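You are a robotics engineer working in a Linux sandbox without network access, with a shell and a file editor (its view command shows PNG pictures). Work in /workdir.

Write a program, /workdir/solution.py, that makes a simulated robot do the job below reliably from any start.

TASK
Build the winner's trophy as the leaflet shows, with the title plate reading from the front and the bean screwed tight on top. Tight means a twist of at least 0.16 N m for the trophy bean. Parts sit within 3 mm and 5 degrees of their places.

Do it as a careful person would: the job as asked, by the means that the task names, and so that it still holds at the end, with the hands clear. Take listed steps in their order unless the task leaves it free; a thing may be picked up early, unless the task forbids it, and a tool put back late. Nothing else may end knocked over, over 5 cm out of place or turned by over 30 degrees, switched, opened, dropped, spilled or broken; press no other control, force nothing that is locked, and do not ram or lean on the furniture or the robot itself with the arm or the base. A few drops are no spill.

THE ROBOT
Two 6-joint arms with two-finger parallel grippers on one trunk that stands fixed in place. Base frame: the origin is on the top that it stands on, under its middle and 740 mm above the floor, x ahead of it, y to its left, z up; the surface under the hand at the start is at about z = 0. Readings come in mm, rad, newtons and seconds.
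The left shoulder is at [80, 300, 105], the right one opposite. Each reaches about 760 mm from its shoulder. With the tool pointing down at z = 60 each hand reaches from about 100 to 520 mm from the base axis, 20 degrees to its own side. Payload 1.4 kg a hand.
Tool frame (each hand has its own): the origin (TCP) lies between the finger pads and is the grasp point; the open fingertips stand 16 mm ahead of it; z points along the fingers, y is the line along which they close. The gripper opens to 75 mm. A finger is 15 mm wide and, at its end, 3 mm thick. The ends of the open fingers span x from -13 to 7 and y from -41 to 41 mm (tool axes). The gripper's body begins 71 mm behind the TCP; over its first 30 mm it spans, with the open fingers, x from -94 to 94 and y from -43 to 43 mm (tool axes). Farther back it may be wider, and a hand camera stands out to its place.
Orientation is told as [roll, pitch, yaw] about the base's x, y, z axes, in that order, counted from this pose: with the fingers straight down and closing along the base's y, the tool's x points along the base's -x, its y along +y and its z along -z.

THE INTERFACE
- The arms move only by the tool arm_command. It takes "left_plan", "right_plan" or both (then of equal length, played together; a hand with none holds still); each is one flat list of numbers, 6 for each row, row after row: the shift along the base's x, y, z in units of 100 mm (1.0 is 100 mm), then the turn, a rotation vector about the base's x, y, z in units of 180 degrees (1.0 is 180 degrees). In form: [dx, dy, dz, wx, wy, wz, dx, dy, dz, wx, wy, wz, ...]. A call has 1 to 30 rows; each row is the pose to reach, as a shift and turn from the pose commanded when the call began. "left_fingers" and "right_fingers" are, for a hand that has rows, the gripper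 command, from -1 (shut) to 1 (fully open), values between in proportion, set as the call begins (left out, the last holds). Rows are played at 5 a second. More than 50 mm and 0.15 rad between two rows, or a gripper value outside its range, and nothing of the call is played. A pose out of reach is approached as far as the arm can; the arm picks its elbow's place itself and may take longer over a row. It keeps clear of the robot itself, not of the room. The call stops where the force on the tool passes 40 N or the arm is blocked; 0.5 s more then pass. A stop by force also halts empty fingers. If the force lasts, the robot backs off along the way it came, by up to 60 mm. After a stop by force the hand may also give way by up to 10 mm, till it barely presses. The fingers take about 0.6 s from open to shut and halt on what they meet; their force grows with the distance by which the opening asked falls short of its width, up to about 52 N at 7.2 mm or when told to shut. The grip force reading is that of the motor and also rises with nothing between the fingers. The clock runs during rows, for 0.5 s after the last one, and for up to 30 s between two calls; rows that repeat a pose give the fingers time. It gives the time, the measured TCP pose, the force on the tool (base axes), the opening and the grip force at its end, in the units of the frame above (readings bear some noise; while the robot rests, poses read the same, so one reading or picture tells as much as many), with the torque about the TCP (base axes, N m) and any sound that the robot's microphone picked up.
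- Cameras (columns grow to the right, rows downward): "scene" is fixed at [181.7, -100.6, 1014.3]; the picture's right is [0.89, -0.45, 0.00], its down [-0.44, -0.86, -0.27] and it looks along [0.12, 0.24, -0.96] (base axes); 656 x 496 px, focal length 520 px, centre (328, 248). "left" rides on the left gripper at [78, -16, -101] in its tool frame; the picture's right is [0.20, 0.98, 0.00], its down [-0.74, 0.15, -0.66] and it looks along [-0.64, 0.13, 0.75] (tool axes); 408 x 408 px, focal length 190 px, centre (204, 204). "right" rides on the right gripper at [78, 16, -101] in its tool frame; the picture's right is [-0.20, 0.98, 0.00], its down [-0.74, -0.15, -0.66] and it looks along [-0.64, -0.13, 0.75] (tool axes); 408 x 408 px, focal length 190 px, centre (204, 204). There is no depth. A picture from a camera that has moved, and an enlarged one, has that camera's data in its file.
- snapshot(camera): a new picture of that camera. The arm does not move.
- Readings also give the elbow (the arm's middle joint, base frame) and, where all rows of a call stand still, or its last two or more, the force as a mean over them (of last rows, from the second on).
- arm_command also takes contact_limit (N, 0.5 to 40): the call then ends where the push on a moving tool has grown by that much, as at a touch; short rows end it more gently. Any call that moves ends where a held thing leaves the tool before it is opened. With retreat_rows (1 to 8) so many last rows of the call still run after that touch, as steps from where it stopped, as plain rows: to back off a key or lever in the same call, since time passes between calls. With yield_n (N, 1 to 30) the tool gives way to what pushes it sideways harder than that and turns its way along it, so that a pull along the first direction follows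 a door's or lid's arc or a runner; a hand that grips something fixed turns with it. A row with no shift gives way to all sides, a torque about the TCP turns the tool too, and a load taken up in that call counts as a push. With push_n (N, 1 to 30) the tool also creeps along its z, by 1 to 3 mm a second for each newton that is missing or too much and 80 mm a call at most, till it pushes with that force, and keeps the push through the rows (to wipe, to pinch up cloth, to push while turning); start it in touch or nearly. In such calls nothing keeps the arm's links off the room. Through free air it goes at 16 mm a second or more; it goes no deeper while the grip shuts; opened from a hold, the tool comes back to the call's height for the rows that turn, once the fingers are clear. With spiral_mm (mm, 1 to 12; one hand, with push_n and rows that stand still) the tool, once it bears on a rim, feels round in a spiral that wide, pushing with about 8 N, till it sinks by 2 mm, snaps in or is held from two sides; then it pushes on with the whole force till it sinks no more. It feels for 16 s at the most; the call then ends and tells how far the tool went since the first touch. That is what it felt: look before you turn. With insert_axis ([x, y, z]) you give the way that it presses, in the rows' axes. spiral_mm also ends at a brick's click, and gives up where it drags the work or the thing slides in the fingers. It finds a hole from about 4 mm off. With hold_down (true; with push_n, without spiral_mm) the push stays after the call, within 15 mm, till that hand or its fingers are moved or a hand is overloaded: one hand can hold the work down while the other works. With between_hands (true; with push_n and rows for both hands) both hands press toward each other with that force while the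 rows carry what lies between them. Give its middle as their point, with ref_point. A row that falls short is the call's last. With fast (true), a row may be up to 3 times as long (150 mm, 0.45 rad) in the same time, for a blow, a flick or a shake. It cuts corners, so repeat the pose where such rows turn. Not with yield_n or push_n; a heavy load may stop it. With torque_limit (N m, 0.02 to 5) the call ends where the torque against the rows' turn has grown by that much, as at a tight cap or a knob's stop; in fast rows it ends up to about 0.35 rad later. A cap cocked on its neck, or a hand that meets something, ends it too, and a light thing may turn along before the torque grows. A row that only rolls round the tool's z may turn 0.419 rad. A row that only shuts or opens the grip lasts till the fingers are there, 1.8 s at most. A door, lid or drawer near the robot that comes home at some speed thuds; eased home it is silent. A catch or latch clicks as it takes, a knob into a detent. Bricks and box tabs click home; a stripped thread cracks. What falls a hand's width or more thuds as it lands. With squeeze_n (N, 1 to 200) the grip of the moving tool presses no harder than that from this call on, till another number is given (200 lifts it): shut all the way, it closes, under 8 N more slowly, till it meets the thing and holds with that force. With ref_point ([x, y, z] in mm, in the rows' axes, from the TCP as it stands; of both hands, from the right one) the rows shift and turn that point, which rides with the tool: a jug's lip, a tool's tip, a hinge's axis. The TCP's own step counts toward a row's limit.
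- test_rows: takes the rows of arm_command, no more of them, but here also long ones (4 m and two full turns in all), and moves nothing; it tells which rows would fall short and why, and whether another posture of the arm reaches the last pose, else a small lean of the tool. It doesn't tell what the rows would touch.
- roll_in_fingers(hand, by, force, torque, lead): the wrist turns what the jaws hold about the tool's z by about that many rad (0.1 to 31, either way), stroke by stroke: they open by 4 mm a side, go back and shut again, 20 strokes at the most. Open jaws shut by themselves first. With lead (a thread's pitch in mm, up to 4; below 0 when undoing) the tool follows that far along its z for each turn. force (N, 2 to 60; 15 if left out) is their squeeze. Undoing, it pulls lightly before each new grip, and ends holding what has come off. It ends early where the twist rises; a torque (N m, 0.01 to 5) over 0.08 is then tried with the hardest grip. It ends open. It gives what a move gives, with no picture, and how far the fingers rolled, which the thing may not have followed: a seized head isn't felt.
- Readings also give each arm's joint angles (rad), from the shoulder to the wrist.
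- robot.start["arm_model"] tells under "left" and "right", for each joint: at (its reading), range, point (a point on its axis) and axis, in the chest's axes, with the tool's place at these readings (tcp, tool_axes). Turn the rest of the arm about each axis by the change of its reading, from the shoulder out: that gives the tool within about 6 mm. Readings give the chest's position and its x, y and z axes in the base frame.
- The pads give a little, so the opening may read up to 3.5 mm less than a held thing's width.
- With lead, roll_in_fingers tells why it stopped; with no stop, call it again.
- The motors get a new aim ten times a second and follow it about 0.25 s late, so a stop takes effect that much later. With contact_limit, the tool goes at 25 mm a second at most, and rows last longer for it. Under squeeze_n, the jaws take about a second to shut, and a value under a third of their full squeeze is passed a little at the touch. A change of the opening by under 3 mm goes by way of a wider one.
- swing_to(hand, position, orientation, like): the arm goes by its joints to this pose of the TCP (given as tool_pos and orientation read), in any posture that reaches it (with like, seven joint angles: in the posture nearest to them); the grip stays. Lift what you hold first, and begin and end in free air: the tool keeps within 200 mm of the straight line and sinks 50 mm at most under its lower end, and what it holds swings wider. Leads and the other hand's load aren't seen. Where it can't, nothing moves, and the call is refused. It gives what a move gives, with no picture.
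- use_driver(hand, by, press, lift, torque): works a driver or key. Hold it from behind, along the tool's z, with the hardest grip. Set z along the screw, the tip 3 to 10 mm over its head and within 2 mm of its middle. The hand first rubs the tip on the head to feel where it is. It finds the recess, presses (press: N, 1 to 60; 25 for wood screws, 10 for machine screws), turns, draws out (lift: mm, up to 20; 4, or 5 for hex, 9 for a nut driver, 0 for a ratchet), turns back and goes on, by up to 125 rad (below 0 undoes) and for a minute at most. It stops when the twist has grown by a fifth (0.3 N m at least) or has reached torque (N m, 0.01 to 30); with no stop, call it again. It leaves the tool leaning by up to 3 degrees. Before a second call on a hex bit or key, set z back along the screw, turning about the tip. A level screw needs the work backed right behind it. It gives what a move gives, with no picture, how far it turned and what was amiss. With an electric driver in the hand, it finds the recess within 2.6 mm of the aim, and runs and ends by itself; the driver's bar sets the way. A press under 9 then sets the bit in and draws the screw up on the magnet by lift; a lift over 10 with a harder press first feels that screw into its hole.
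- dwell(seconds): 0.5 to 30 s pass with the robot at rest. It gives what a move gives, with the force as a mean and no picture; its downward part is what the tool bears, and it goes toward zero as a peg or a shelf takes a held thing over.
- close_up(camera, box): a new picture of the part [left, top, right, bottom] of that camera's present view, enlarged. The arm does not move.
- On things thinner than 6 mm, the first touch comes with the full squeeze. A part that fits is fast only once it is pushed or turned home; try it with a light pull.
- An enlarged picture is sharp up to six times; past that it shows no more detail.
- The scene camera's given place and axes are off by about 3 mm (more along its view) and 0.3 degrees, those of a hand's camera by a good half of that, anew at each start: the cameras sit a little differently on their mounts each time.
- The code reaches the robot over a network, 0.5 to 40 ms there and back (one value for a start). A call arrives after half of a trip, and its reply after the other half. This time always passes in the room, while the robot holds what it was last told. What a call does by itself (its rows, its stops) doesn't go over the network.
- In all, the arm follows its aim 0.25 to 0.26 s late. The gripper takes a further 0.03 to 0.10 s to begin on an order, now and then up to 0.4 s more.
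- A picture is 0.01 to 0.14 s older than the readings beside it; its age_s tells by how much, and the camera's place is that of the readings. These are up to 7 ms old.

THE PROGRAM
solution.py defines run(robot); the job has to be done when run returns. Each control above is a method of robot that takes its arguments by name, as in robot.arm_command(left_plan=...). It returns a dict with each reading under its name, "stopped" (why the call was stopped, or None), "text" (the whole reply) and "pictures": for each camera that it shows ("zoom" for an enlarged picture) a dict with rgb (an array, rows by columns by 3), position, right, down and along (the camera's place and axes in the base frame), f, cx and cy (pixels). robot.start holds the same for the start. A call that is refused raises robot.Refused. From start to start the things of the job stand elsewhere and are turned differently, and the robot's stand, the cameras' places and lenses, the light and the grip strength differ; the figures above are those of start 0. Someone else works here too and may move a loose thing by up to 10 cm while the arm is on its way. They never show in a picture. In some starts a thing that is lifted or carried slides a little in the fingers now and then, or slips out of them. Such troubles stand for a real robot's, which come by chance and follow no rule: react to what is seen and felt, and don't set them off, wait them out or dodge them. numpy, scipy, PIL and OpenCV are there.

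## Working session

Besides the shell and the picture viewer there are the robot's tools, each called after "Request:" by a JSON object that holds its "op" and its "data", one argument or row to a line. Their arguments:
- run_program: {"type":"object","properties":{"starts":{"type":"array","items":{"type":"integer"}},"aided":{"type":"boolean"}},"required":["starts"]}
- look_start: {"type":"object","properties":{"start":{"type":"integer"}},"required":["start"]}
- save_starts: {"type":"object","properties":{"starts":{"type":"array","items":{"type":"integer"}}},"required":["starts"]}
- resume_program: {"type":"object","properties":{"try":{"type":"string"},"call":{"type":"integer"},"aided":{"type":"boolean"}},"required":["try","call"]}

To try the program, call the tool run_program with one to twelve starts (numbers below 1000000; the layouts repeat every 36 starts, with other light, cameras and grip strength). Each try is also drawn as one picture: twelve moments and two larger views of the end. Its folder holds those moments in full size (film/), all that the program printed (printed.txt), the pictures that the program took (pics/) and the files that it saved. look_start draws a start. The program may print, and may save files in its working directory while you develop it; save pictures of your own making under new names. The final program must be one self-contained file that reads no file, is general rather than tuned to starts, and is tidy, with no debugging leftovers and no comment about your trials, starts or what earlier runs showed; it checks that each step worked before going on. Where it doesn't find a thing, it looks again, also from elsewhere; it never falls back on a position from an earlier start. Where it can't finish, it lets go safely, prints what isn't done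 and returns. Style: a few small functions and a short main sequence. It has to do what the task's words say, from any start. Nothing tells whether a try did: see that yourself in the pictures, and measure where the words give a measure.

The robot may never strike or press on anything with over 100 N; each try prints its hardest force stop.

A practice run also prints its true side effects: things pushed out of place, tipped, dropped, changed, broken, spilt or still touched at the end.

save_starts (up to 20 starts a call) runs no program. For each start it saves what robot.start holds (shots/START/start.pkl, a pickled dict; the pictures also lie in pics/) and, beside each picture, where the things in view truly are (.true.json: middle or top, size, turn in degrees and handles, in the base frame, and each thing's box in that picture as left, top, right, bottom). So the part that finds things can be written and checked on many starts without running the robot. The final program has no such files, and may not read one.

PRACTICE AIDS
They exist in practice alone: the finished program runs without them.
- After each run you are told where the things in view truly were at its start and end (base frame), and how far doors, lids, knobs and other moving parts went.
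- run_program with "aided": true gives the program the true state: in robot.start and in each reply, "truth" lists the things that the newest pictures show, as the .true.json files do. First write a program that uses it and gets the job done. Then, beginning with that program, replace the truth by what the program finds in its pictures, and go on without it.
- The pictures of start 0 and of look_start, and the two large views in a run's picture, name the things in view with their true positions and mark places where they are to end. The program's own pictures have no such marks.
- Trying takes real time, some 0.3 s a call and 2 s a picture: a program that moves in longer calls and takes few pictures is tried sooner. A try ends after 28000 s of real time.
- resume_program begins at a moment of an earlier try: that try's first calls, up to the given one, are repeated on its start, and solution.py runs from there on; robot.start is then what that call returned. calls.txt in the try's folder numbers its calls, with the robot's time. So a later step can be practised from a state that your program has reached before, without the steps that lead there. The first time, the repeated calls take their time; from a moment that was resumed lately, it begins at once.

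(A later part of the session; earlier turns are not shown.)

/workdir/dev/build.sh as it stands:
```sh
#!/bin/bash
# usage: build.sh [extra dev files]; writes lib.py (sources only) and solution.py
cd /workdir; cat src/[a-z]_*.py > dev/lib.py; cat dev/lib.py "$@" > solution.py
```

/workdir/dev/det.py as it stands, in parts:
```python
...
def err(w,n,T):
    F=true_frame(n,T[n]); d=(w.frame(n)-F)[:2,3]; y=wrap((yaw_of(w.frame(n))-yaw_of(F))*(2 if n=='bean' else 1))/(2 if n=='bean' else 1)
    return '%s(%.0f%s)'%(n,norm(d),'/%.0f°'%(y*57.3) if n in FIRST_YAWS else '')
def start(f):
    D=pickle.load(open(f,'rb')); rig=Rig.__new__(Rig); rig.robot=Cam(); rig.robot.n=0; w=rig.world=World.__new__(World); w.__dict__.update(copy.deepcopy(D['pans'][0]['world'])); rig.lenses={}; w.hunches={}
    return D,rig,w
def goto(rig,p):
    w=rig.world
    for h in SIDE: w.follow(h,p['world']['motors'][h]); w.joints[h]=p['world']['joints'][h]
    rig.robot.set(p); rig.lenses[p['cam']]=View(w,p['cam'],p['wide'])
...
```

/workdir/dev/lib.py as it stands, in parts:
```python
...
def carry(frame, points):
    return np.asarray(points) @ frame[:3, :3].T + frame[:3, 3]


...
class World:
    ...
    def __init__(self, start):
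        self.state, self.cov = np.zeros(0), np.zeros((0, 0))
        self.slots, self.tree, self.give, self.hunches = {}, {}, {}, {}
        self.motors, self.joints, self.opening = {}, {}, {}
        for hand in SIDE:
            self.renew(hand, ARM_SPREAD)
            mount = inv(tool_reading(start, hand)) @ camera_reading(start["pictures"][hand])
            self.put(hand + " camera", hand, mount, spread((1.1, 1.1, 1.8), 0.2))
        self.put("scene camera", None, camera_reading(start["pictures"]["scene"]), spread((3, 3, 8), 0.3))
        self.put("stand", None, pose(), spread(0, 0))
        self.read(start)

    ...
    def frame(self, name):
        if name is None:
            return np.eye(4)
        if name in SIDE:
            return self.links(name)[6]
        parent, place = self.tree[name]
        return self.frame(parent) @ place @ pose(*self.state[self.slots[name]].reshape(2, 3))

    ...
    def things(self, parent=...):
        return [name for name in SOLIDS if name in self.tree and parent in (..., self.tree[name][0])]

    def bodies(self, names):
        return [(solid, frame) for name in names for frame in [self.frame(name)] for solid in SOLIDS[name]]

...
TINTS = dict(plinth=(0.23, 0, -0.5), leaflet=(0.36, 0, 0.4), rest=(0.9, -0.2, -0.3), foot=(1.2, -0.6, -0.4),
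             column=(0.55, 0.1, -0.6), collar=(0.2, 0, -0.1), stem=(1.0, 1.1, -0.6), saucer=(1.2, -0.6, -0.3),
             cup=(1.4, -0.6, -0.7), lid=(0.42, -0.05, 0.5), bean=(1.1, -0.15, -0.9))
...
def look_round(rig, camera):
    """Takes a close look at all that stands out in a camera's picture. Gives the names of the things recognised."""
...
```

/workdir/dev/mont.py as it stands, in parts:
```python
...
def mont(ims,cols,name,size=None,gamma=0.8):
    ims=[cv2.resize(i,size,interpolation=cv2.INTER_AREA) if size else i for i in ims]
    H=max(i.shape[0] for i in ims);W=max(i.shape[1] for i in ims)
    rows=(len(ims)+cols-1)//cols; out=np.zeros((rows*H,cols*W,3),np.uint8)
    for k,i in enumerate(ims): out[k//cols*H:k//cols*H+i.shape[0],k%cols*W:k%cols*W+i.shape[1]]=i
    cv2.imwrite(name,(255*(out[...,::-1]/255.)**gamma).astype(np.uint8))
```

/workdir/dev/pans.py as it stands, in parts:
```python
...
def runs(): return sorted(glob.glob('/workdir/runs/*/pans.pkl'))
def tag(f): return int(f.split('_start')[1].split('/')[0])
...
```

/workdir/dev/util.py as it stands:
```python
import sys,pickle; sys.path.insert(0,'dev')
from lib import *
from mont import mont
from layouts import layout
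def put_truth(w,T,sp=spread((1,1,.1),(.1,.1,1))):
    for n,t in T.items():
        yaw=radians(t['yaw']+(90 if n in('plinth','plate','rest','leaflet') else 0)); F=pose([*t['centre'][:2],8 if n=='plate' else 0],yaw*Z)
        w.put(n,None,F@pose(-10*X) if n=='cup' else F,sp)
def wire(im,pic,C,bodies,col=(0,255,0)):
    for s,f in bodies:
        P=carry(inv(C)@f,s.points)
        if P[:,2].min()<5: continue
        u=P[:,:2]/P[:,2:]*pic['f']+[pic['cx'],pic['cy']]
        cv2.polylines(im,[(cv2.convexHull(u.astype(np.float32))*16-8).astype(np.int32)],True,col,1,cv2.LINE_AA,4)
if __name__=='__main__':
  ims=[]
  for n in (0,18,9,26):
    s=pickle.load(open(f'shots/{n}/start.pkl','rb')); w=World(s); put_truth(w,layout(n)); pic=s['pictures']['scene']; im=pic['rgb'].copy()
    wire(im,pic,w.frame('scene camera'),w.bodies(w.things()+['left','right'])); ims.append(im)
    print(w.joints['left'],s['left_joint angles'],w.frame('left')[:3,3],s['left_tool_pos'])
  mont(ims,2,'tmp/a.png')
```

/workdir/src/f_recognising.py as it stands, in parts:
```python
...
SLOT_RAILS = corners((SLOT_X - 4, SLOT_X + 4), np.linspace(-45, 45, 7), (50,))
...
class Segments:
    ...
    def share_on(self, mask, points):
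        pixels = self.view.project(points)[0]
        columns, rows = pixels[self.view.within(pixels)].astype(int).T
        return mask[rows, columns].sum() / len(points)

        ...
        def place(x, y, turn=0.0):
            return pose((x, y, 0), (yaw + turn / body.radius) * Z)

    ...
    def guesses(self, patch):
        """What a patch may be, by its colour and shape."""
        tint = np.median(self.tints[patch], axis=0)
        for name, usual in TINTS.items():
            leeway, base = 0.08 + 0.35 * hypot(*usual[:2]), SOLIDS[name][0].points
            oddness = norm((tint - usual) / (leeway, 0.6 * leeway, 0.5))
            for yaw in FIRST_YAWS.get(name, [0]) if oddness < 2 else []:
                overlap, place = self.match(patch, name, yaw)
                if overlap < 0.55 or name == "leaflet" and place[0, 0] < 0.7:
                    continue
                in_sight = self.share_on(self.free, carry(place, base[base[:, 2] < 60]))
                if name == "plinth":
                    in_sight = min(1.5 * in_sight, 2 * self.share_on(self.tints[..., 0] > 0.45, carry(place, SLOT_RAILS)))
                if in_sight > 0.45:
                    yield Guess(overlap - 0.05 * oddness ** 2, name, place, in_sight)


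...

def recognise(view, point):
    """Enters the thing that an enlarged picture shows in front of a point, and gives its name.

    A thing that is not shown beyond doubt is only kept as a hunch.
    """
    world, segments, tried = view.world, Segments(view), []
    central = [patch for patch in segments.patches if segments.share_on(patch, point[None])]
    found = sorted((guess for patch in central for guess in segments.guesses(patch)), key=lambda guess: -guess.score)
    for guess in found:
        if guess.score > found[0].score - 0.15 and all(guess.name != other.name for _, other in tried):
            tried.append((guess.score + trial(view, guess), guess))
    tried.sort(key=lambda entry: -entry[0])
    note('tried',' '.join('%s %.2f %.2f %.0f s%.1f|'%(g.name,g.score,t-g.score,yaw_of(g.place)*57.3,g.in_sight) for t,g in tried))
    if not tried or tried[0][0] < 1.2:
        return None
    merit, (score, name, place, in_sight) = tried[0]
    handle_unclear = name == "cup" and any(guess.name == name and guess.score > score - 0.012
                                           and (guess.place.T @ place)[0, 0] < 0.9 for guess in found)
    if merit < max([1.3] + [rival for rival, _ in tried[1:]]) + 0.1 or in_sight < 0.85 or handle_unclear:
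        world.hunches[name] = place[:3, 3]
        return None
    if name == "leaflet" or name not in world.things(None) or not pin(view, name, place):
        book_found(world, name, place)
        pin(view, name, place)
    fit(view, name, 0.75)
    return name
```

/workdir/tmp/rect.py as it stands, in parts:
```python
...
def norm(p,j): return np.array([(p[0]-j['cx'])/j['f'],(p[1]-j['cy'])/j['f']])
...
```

```bash
cd /workdir; export OMP_NUM_THREADS=1; python - <<'E'
import sys; sys.path.insert(0,'dev'); from sub import sub
sub('src/f_recognising.py',
'''min(1.5 * in_sight, 2 * self.share_on(self.tints[..., 0] > 0.45, carry(place, SLOT_RAILS)))''','''1.5 * min(in_sight, self.share_on(self.tints[..., 0] > 0.45, carry(place, SLOT_RAILS)))''',
'''        if guess.score > found[0].score - 0.15 and all(guess.name != other.name for _, other in tried):''',
'''        if guess.score > found[0].score - 0.15 and not any(alike(guess, other) for _, other in tried):''',
'''def recognise(view, point):''','''def alike(guess, other):
    return guess.name == other.name and (guess.name != "plinth" or (guess.place.T @ other.place)[0, 0] > 0.8)


def recognise(view, point):''')
E
dev/build.sh; cat dev/pans.py dev/c1.py; ls runs | tail -40 | tr '\n' ' '; python dev/det.py 36 39 42 47 50 54 > tmp/d0.txt & python dev/det.py 58 61 62 65 66 69 > tmp/d1.txt; wait; cat tmp/d0.txt tmp/d1.txt
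```

```text
import sys,pickle,glob,cv2,numpy as np; sys.path.insert(0,'/workdir/dev')
def runs(): return sorted(glob.glob('/workdir/runs/*/pans.pkl'))
def tag(f): return int(f.split('_start')[1].split('/')[0])
def rgb(p): return cv2.imdecode(p['jpg'],1)[...,::-1].copy()
if __name__=='__main__':
    from mont import mont
    ims=[]
    for f in runs():
        p=pickle.load(open(f,'rb'))['pans'][0]; im=cv2.resize(rgb(p),(492,372),interpolation=cv2.INTER_AREA); cv2.putText(im,str(tag(f)),(4,20),0,.7,(255,255,0),2); ims.append(im)
    mont(ims[:9],3,'/workdir/tmp/a.png'); mont(ims[9:18],3,'/workdir/tmp/b.png')
import copy
PANS=[]
def panorama(rig,cam,zoom,rows,tag):
    W,H=rig.lenses[cam].size; w,h=W//zoom,H//zoom
    wide=rig.call('snapshot',camera=cam)['pictures'][cam]
    tiles=[[rig.call('close_up',camera=cam,box=[int(i*w),int(j*h),int(i*w+w),int(j*h+h)])['pictures']['zoom'] for i in range(zoom)] for j in range(rows)]
    rgb=np.vstack([np.hstack([t['rgb'] for t in row]) for row in tiles]); p={k:v for k,v in tiles[0][0].items() if k!='rgb'}
    PANS.append(dict(cam=cam,tag=tag,pic=p,jpg=cv2.imencode('.jpg',rgb[...,::-1],[1,96,cv2.IMWRITE_JPEG_SAMPLING_FACTOR,cv2.IMWRITE_JPEG_SAMPLING_FACTOR_444])[1],wide=wide,world=copy.deepcopy(rig.world.__dict__),truth=copy.deepcopy(TRUTH),t=time.time()))
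def body(robot):
  t0=time.time()
  try:
    rig=Rig(robot); w=rig.world
    for h in SIDE: note('cal',calibrate(rig,h),w.state[w.slots[h+' camera']])
    for h in SIDE: rise(rig,h)
    for h in SIDE: rig.play(h,[rest_posture(h)])
    panorama(rig,'scene',4,4,'scene'); [rig.view(h) for h in SIDE]
    put_truth(w,TRUTH); rig.measure('scene','plinth')
    for h in SIDE:
        rig.travel(h,next(lookouts(w,h,w.frame('plinth')[:3,3]+60*Z,(330,300,360),(30,45,20))))
        panorama(rig,h,3,2,'first')
        rig.measure(h,'plinth',(0,0,80),150)
        rig.travel(h,next(lookouts(w,h,np.array([330,450*SIDE[h],0.]),(380,340,300),(20,30,10))))
        panorama(rig,h,3,2,'side')
        rig.travel(h,rest_posture(h))
  finally:
    pickle.dump(dict(pans=PANS,truth=TRUTH),open('pans.pkl','wb')); print('wall',time.strftime('%T',time.gmtime(t0)),time.strftime('%T',time.gmtime()),'cpu',time.process_time())
run=guarded(body)
018_start4 019_start28 019_start4 020_start7 021_start7 022_start7 023_start7 024_start7 025_start7 026_start7 027_start7 028_start18 028_start22 028_start25 028_start3 029_start37 029_start38 029_start44 029_start50 029_start56 029_start59 029_start62 029_start63 029_start66 029_start67 029_start71 029_start77 030_start36 030_start39 030_start42 030_start47 030_start50 030_start54 030_start58 030_start61 030_start62 030_start65 030_start66 030_start69 fake    BAD 36 1 ['leaflet(31/5°)']
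36 53s 81 pics; last new at 8 plinth(6/0°) leaflet(12/-2°) rest(8/0°) foot(6) column(9) collar(7) stem(7) saucer(5) cup(6/1°) lid(7) bean(6/-2°)
39 44s 75 pics; last new at 5 plinth(1/-0°) leaflet(4/1°) rest(1/-0°) foot(6) column(0) collar(4) stem(3) saucer(2) cup(2/0°) lid(1) bean(3/-1°)
   BAD 42 1 ['stem(95)', 'leaflet(56/2°)', 'bean(39/-14°)']
42 42s 67 pics; last new at 8 PLINTH hunch(406) leaflet(12/-2°) rest(7/0°) foot(5) column(5) collar(7) stem(7) saucer(5) cup(8/1°) lid(8) bean(9/0°)
47 43s 72 pics; last new at 8 plinth(9/-0°) leaflet(16/-1°) rest(10/-0°) foot(9) column(10) collar(11) stem(10) saucer(10) cup(10/-2°) lid(10) bean(10/-8°)
50 48s 81 pics; last new at 2 plinth(4/-0°) leaflet(6/-4°) rest(4/-1°) foot(6) column(5) collar(4) stem(4) saucer(5) cup(4/-1°) LID hunch(4) bean(6/-4°)
   BAD 54 0 ['leaflet(32/-0°)']
54 42s 76 pics; last new at 11 plinth(8/1°) leaflet(15/1°) rest(8/1°) foot(12) column(7) collar(9) stem(7) saucer(9) cup(10/0°) lid(10) BEAN hunch(7)
   BAD 58 11 ['plinth(73/-179°)']
58 36s 65 pics; last new at 9 plinth(73/-179°) leaflet(14/-2°) rest(10/0°) foot(12) column(11) collar(11) stem(11) saucer(10) cup(11/-1°) lid(11) bean(11/3°)
61 46s 77 pics; last new at 3 plinth(4/0°) leaflet(5/-3°) rest(6/0°) foot(3) column(4) collar(4) stem(5) saucer(3) CUP hunch(6) lid(2) bean(1/0°)
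62 32s 58 pics; last new at 3 plinth(1/0°) leaflet(5/2°) rest(2/-0°) foot(3) column(0) collar(5) stem(1) SAUCER hunch(4) cup(2/2°) lid(2) bean(0/2°)
   BAD 65 1 ['leaflet(34/6°)']
65 41s 71 pics; last new at 2 plinth(7/0°) leaflet(5/-3°) rest(9/1°) foot(4) column(6) collar(4) stem(7) saucer(5) cup(8/1°) lid(5) bean(5/-2°)
   BAD 66 1 ['leaflet(42/-4°)', 'column(30)']
66 34s 47 pics; last new at 4 plinth(8/-1°) leaflet(9/-0°) rest(9/-0°) foot(5) column(9) collar(8) STEM MISSING saucer(7) cup(11/-0°) lid(6) bean(5/2°)
   BAD 69 0 ['lid(49)', 'foot(45)', 'leaflet(82/13°)', 'rest(35/4°)', 'bean(38/-5°)', 'saucer(33)']
69 44s 75 pics; last new at 8 plinth(4/0°) leaflet(4/1°) rest(4/0°) foot(5) column(5) collar(5) stem(6) saucer(3) cup(4/1°) lid(3) bean(3/-4°)
```

```bash
cd /workdir; export OMP_NUM_THREADS=1; (V=1 python dev/det.py 58 > tmp/d36.txt; cp tmp/a.png tmp/a36.png) & sleep 8; V=1 python dev/det.py 42 > tmp/d42.txt; wait; for f in 36 42; do grep -i -E "plinth|^  [0-9]" tmp/d$f.txt | cut -c1-150; done; python - <<'E'
import cv2,numpy as np
a=cv2.imread('/workdir/tmp/a36.png'); b=cv2.imread('/workdir/tmp/a.png')
cv2.imwrite('/workdir/tmp/b.png',np.vstack([a[1095:],b[:365],b[730:1460]]))
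E
```

```text
     tried plinth 0.92 0.98 -3 s1.1|
  0 left high-55 foot(8) collar(20) plinth(12/-1°) saucer(7) lid(8) bean(9/5°)
     tried plinth 0.73 0.93 -1 s1.5|
  1 right high-55 collar(8) plinth(10/0°) stem(5) saucer(13) leaflet(17/2°)
  2 left high-10 collar(10) rest(8/0°) stem(7) saucer(13) leaflet(15/-1°) column(10)
  3 right high-10 saucer(10) bean(14/6°) collar(10)
  4 left high35 stem(10)
  5 right high35 
  6 left high80 
  7 right high80 
     tried plinth 0.98 0.90 2 s1.1|
  8 left low-80 foot(12) plinth(11/-0°)
     tried plinth 0.95 0.84 -1 s1.3|
     tried plinth 0.83 0.00 -28 s0.5| plinth 0.82 0.00 -119 s0.6|
  9 left low-25 plinth(10/-0°) stem(11) cup(11/-1°) bean(11/3°) column(11)
     tried plinth 0.66 0.31 139 s0.5|
     tried plinth 0.76 0.23 -54 s0.5| plinth 0.75 0.20 125 s0.8| rest 0.82 0.00 35 s0.5| foot 0.70 0.00 0 s0.5|
  10 right low-80 
     tried plinth 0.92 0.53 -179 s0.9|
   BAD 58 11 ['plinth(73/-179°)']
  11 right low-25 saucer(10) stem(11) plinth(73/-179°)
58 37s 65 pics; last new at 9 plinth(73/-179°) leaflet(14/-2°) rest(10/0°) foot(12) column(11) collar(11) stem(11) saucer(10) cup(11/-1°) lid(11) bean
  0 left high-55 collar(14) lid(18) saucer(12) bean(15/4°)
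     tried plinth 0.79 0.86 2 s0.6| plinth 0.81 0.29 -92 s0.5|
  1 right high-55 bean(39/-14°) leaflet(56/2°) stem(95)
  2 left high-10 rest(10/-0°) saucer(10) bean(12/3°) leaflet(15/-2°) stem(10)
  3 right high-10 saucer(7) bean(7/-7°)
  4 left high35 cup(10/1°) rest(8/-0°) stem(8)
  5 right high35 
  6 left high80 column(5)
  7 right high80 
     tried leaflet 0.97 0.96 -1 s0.5| plinth 0.85 0.12 -22 s0.6|
  8 left low-80 lid(15) collar(8) foot(4) saucer(8)
     tried plinth 0.66 0.13 143 s1.0| plinth 0.67 0.00 61 s0.8| plinth 0.66 0.00 -39 s0.5|
     tried plinth 0.86 0.37 -74 s0.6| plinth 0.84 0.32 21 s0.5|
     tried plinth 0.80 0.04 -120 s0.6|
     tried plinth 0.86 0.35 -73 s0.5| plinth 0.84 0.29 20 s0.6|
  9 right low-80 collar(6) bean(5/0°)
     tried plinth 0.89 0.49 -13 s0.8| plinth 0.90 0.18 -109 s0.6| leaflet 0.81 0.04 -9 s0.5|
     tried plinth 0.91 0.46 -4 s0.6| rest 0.84 0.00 -63 s0.8|
  10 right low-25 lid(8) collar(7) stem(7)
42 39s 67 pics; last new at 8 PLINTH hunch(406) leaflet(12/-2°) rest(7/0°) foot(5) column(5) collar(7) stem(7) saucer(5) cup(8/1°) lid(8) bean(9/0°)
```

View /workdir/tmp/b.png

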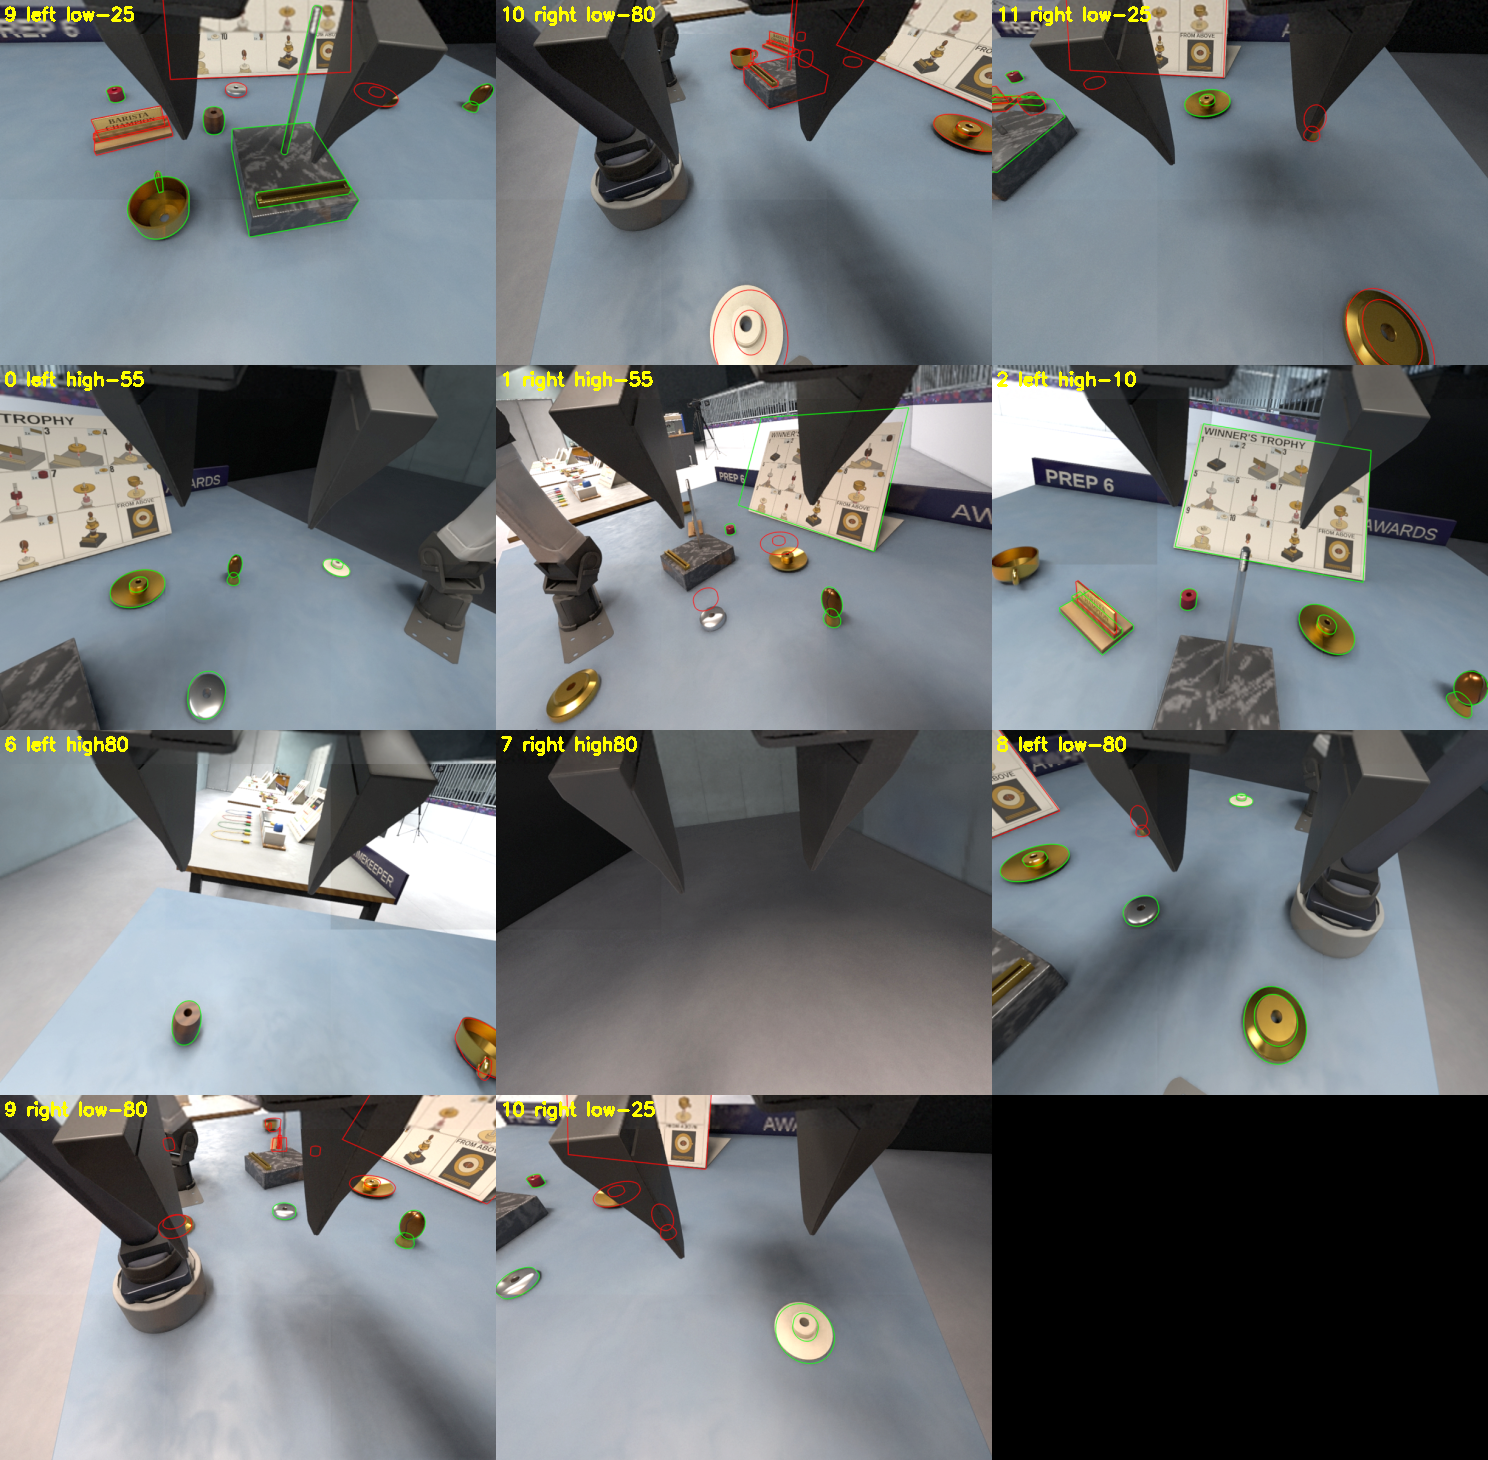

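```bash
cd /workdir; export OMP_NUM_THREADS=1; cat > dev/det4.py <<'E'
import sys; sys.path.insert(0,'/workdir/dev')
from det import *
ims=[]; fs=[f for f in runs() if '/030_' not in f]
for f in fs[int(sys.argv[1])::2]:
    D,rig,w=start(f); T=D['truth']; p=D['pans'][0]; t0=time.time()
    w.tree['stand']=(None,np.eye(4))
    goto(rig,p); seen=look_round(rig,'scene')
    print(tag(f),'%.0fs'%(time.time()-t0),rig.robot.n,' '.join(err(w,n,T) if n in w.tree else n.upper()+('?(%.0f)'%norm(w.hunches[n][:2]-T[n]['centre'][:2]) if n in w.hunches else '') for n in TINTS if n in T),flush=True)
    im=cv2.resize(rig.robot.big,(656,496),interpolation=cv2.INTER_AREA); q=p['wide']
    for n in w.things():
        if n!='stand': wire(im,q,w.frame('scene camera'),w.bodies([n]),(0,255,0))
    im=cv2.resize(im,(492,372),interpolation=cv2.INTER_AREA); cv2.putText(im,str(tag(f)),(4,20),0,.6,(255,255,0),2); ims.append(im)
mont(ims,3,'/workdir/tmp/s%s.png'%sys.argv[1])
E
python dev/det4.py 0 > tmp/d0.txt & python dev/det4.py 1 > tmp/d1.txt; wait; cat tmp/d0.txt tmp/d1.txt
```

```text
18 6s 10 PLINTH leaflet(11/1°) REST FOOT COLUMN COLLAR STEM SAUCER CUP?(24) lid(10) BEAN
25 5s 10 plinth(4/0°) leaflet(3/0°) rest(3/0°) FOOT column(3) COLLAR STEM SAUCER cup(3/-1°) lid(5) bean(5/-10°)
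37 6s 17 plinth(4/-0°) leaflet(4/-0°) rest(4/-0°) foot(3) column(3) COLLAR stem(3) saucer(4) cup(3/-0°) lid(5) BEAN
44 6s 13 plinth(10/0°) leaflet(9/1°) rest(10/-0°) foot(11) column(10) collar(10) stem(10) saucer(10) cup(10/0°) lid(11) BEAN
56 2s 5 PLINTH?(8) LEAFLET?(4) REST foot(12) COLUMN COLLAR STEM SAUCER CUP lid(11) BEAN
62 4s 7 plinth(24/-2°) leaflet(30/-4°) REST foot(24) COLUMN collar(21) STEM saucer(15) CUP lid(18) bean(18/4°)
66 4s 9 plinth(6/-0°) LEAFLET?(8) rest(6/1°) FOOT?(9) COLUMN COLLAR STEM SAUCER?(6) cup(6/3°) LID bean(5/7°)
71 3s 6 PLINTH LEAFLET?(13) rest(3/-0°) foot(2) column(4) COLLAR STEM SAUCER cup(5/1°) LID BEAN
22 7s 15 plinth(9/-0°) leaflet(8/0°) rest(9/-0°) foot(10) column(8) collar(10) stem(9) saucer(10) cup(9/-0°) LID?(9) bean(10/4°)
3 3s 8 PLINTH LEAFLET?(34) REST foot(12) COLUMN collar(11) stem(5) SAUCER CUP lid(10) bean(10/-4°)
38 7s 13 plinth(4/-0°) leaflet(4/0°) rest(5/-0°) foot(4) column(5) collar(4) stem(5) saucer(5) CUP?(11) lid(4) bean(4/3°)
50 6s 14 plinth(3/0°) leaflet(4/1°) rest(3/0°) foot(1) column(2) collar(3) stem(4) saucer(2) cup(5/-1°) LID bean(1/4°)
59 5s 10 plinth(9/0°) leaflet(14/1°) rest(9/0°) FOOT column(10) COLLAR stem(13) saucer(8) CUP?(14) LID BEAN
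63 5s 8 PLINTH?(4) LEAFLET REST foot(8) COLUMN collar(6) stem(3) SAUCER?(2) cup(4/-0°) lid(7) bean(8/4°)
67 6s 13 plinth(10/-0°) leaflet(8/0°) rest(11/1°) foot(10) COLUMN collar(8) stem(10) saucer(9) cup(11/-0°) lid(9) bean(9/-3°)
77 6s 12 plinth(5/0°) leaflet(5/0°) rest(5/0°) foot(5) column(4) collar(5) stem(6) SAUCER cup(4/0°) lid(5) bean(5/-4°)
```

View /workdir/tmp/s0.png

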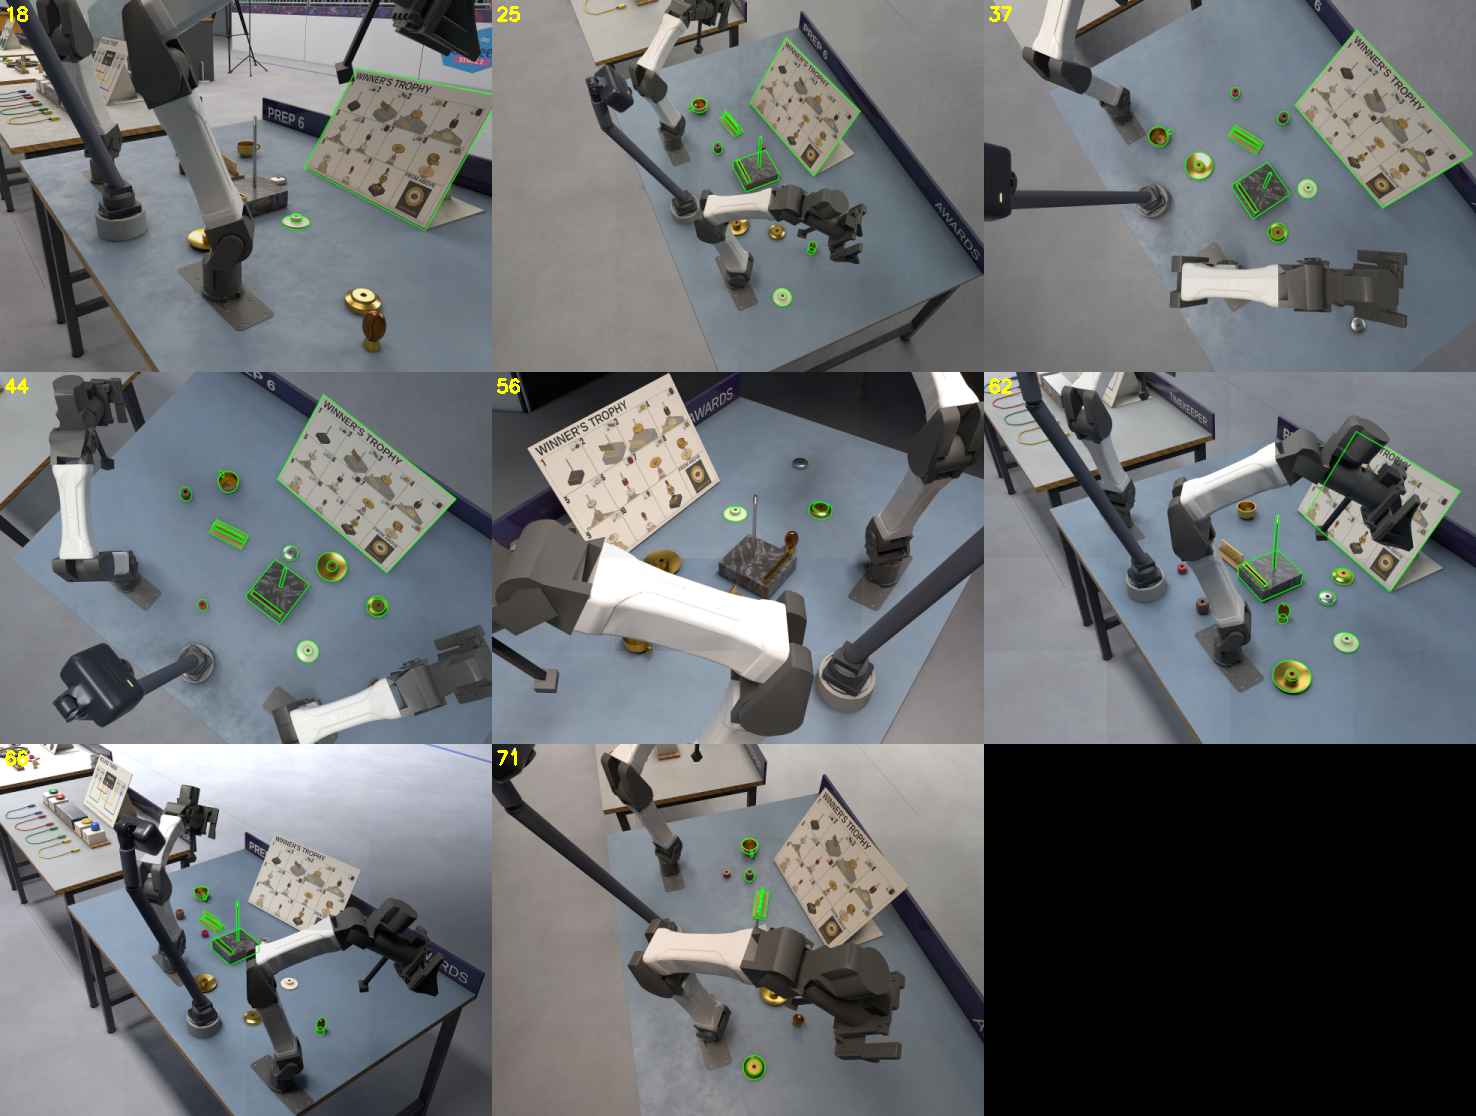

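```bash
cd /workdir; grep -E "stroke|tighten|STOPPED|opened|seen" runs/027_start7/notes.txt | cut -c1-260 | tail -42; cat runs/027_start7/printed.txt | tail -5
```

```text
[300] opened [('bean', [302.0, 0.0, 233.0], -161.0, 0), ('plinth', [290.0, 0.0, 105.0], -90.0, 0), 65.0, -90.0]
[302] seen [ 0.01 -0.01 -6.56] -157.63842516192403 [('bean', [302.0, 0.0, 233.0], -161.0, 0), ('plinth', [290.0, 0.0, 105.0], -90.0, 0), 65.0, -90.0]
[304] stroke 3 False 476.1 [ 0.51  0.23 -6.47] [-4.9  1.3  0.2] [-0.24 -0.11  0.02] [-0.02 -0.07  0.05] [('bean', [302.0, 0.0, 233.0], 81.0, 0), ('plinth', [290.0, 0.0, 105.0], -90.0, 0), 65.0, -90.0]
[306] opened [('bean', [302.0, 0.0, 233.0], 81.0, 0), ('plinth', [290.0, 0.0, 105.0], -90.0, 0), 65.0, -90.0]
[309] stroke 4 False 491.5 [ 0.03  0.69 -6.85] [-6.   1.6  0.6] [-0.08 -0.02  0.  ] [-0.07 -0.24  0.09] [('bean', [302.0, 0.0, 232.0], -37.0, 0), ('plinth', [290.0, 0.0, 105.0], -90.0, 0), 65.0, -90.0]
[311] opened [('bean', [302.0, 0.0, 232.0], -37.0, 0), ('plinth', [290.0, 0.0, 105.0], -90.0, 0), 65.0, -90.0]
[313] seen [ 0.   -0.   -6.85] -31.03811110097306 [('bean', [302.0, 0.0, 232.0], -37.0, 0), ('plinth', [290.0, 0.0, 105.0], -90.0, 0), 65.0, -90.0]
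[315] stroke 5 False 508.3 [ 0.8   1.99 -6.95] [-3.8  1.3  0.6] [ 0.1   0.08 -0.03] [ 0.05 -0.06  0.05] [('bean', [302.0, 0.0, 232.0], -139.0, 0), ('plinth', [290.0, 0.0, 105.0], -90.0, 0), 65.0, -90.0]
[317] opened [('bean', [302.0, 0.0, 232.0], -139.0, 0), ('plinth', [290.0, 0.0, 105.0], -90.0, 0), 65.0, -90.0]
[320] stroke 6 False 523.8 [ 0.39  0.64 -8.18] [-5.6  2.   0.6] [-0.15 -0.06  0.03] [-0.14 -0.22  0.03] [('bean', [302.0, 0.0, 232.0], 95.0, 0), ('plinth', [290.0, 0.0, 105.0], -90.0, 0), 65.0, -90.0]
[322] opened [('bean', [302.0, 0.0, 232.0], 95.0, 0), ('plinth', [290.0, 0.0, 105.0], -90.0, 0), 65.0, -90.0]
[324] seen [-0.12  0.06 -7.78] 96.20559102985447 [('bean', [302.0, 0.0, 232.0], 95.0, 0), ('plinth', [290.0, 0.0, 105.0], -90.0, 0), 65.0, -90.0]
[326] stroke 7 False 539.7 [ 0.7   0.53 -7.34] [-4.7  1.1  0.8] [-0.02  0.02  0.01] [-0.01 -0.12  0.02] [('bean', [302.0, 0.0, 231.0], -21.0, 0), ('plinth', [290.0, 0.0, 105.0], -90.0, 0), 65.0, -90.0]
[328] opened [('bean', [302.0, 0.0, 231.0], -21.0, 0), ('plinth', [290.0, 0.0, 105.0], -90.0, 0), 65.0, -90.0]
[331] stroke 8 False 554.9 [ 0.7   0.27 -6.43] [-6.5  0.9  1.2] [-0.21 -0.08 -0.11] [ 0.07 -0.21  0.13] [('bean', [302.0, 0.0, 231.0], -135.0, 0), ('plinth', [290.0, 0.0, 105.0], -90.0, 0), 65.0, -90.0]
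[333] opened [('bean', [302.0, 0.0, 231.0], -135.0, 0), ('plinth', [290.0, 0.0, 105.0], -90.0, 0), 65.0, -90.0]
[335] seen [-0.03  0.05 -7.84] -137.07499354618412 [('bean', [302.0, 0.0, 231.0], -135.0, 0), ('plinth', [290.0, 0.0, 105.0], -90.0, 0), 65.0, -90.0]
[337] stroke 9 False 570.0 [ 0.46  1.21 -8.  ] [-7.   2.8  0.1] [ 0.   -0.05  0.05] [-0.15 -0.22  0.05] [('bean', [302.0, 0.0, 230.0], 98.0, 0), ('plinth', [290.0, 0.0, 105.0], -90.0, 0), 65.0, -90.0]
[339] opened [('bean', [302.0, 0.0, 230.0], 98.0, 0), ('plinth', [290.0, 0.0, 105.0], -90.0, 0), 65.0, -90.0]
[342] stroke 10 False 585.1 [ 0.45  0.02 -8.47] [-5.2  1.1 -0.2] [-0.06  0.09 -0.05] [-0.01 -0.2   0.05] [('bean', [302.0, 0.0, 230.0], -19.0, 0), ('plinth', [290.0, 0.0, 105.0], -90.0, 0), 65.0, -90.0]
[344] opened [('bean', [302.0, 0.0, 230.0], -19.0, 0), ('plinth', [290.0, 0.0, 105.0], -90.0, 0), 65.0, -90.0]
[346] seen [-0.05  0.06 -9.17] -16.646648859571748 [('bean', [302.0, 0.0, 230.0], -19.0, 0), ('plinth', [290.0, 0.0, 105.0], -90.0, 0), 65.0, -90.0]
[348] STOPPED stopped in row 15 (left hand): the torque grew by the amount asked; the commanded pose is now the measured one
[348] stroke 11 True 601.1 [ 1.13  1.84 -6.75] [ 3.2 -0.6  2.8] [ 0.05  0.16 -0.1 ] [ 0.09 -0.04 -0.06] [('bean', [302.0, 0.0, 230.0], -106.0, 0), ('plinth', [290.0, 0.0, 105.0], -90.0, 0), 65.0, -90.0]
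[350] opened [('bean', [302.0, 0.0, 230.0], -106.0, 0), ('plinth', [290.0, 0.0, 105.0], -90.0, 0), 65.0, -90.0]
[352] seen [-0.   -0.   -6.75] -104.29422534612301 [('bean', [302.0, 0.0, 230.0], -106.0, 0), ('plinth', [290.0, 0.0, 105.0], -90.0, 0), 65.0, -90.0]
[354] STOPPED stopped in row 3 (left hand): the torque grew by the amount asked; the commanded pose is now the measured one
[354] tighten 0.15 True 610.4 -0.9088441884944405 [-0.4  5.3 -0.9] [0.02 0.05 0.09] [ 0.09 -0.07  0.01] [('bean', [302.0, 0.0, 230.0], -107.0, 0), ('plinth', [290.0, 0.0, 105.0], -90.0, 0), 65.0, -90.0]
[356] opened [('bean', [302.0, 0.0, 230.0], -107.0, 0), ('plinth', [290.0, 0.0, 105.0], -90.0, 0), 65.0, -90.0]
[359] STOPPED stopped in row 6 (left hand): the torque grew by the amount asked; the commanded pose is now the measured one
[359] tighten 0.25 True 618.2 -4.4392164883902145 [-0.2  3.5 -3.7] [-0.12  0.05  0.01] [0.12 0.   0.  ] [('bean', [302.0, 0.0, 230.0], -112.0, 0), ('plinth', [290.0, 0.0, 105.0], -90.0, 0), 64.0, -90.0]
[361] opened [('bean', [302.0, 0.0, 230.0], -112.0, 0), ('plinth', [290.0, 0.0, 105.0], -90.0, 0), 64.0, -90.0]
[364] STOPPED stopped in row 10 (left hand): the torque grew by the amount asked; the commanded pose is now the measured one
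[364] tighten 0.35 True 627.4 -8.665646763618431 [-0.8  0.  -0.1] [-0.1   0.    0.03] [ 0.24 -0.01  0.11] [('bean', [302.0, 0.0, 230.0], -121.0, 0), ('plinth', [290.0, 0.0, 105.0], -90.0, 0), 64.0, -90.0]
[366] opened [('bean', [302.0, 0.0, 230.0], -121.0, 0), ('plinth', [290.0, 0.0, 105.0], -90.0, 0), 64.0, -90.0]
[369] STOPPED stopped in row 26 (left hand): the torque grew by the amount asked; the commanded pose is now the measured one
[369] tighten 0.5 True 642.1 -24.580569871934504 [-0.6  1.7  0.5] [-0.25  0.03 -0.03] [ 0.1  -0.1  -0.01] [('bean', [302.0, 0.0, 230.0], -145.0, 0), ('plinth', [290.0, 0.0, 105.0], -90.0, 0), 64.0, -91.0]
[371] opened [('bean', [302.0, 0.0, 230.0], -145.0, 0), ('plinth', [290.0, 0.0, 105.0], -90.0, 0), 64.0, -91.0]
[375] tighten 0.8 False 660.9 -31.0333624090087 [-1.8 -2.2  3.3] [-0.11  0.06  0.15] [-0.06 -0.01  0.72] [('bean', [302.0, 7.0, 230.0], -175.0, 0), ('plinth', [291.0, 9.0, 105.0], -100.0, 0), 54.0, -101.0]
[377] opened [('bean', [302.0, 7.0, 230.0], -175.0, 0), ('plinth', [291.0, 9.0, 105.0], -100.0, 0), 54.0, -101.0]
[381] tighten 1.2 False 679.1 -29.78878536199283 [ 0.2 -2.   3. ] [-0.18 -0.02 -0.04] [-0.11  0.14  0.64] [('bean', [308.0, 9.0, 230.0], 176.0, 0), ('plinth', [296.0, 13.0, 105.0], -105.0, 0), 48.0, -107.0]
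[383] opened [('bean', [308.0, 10.0, 230.0], 176.0, 0), ('plinth', [296.0, 13.0, 105.0], -105.0, 0), 48.0, -107.0]
```

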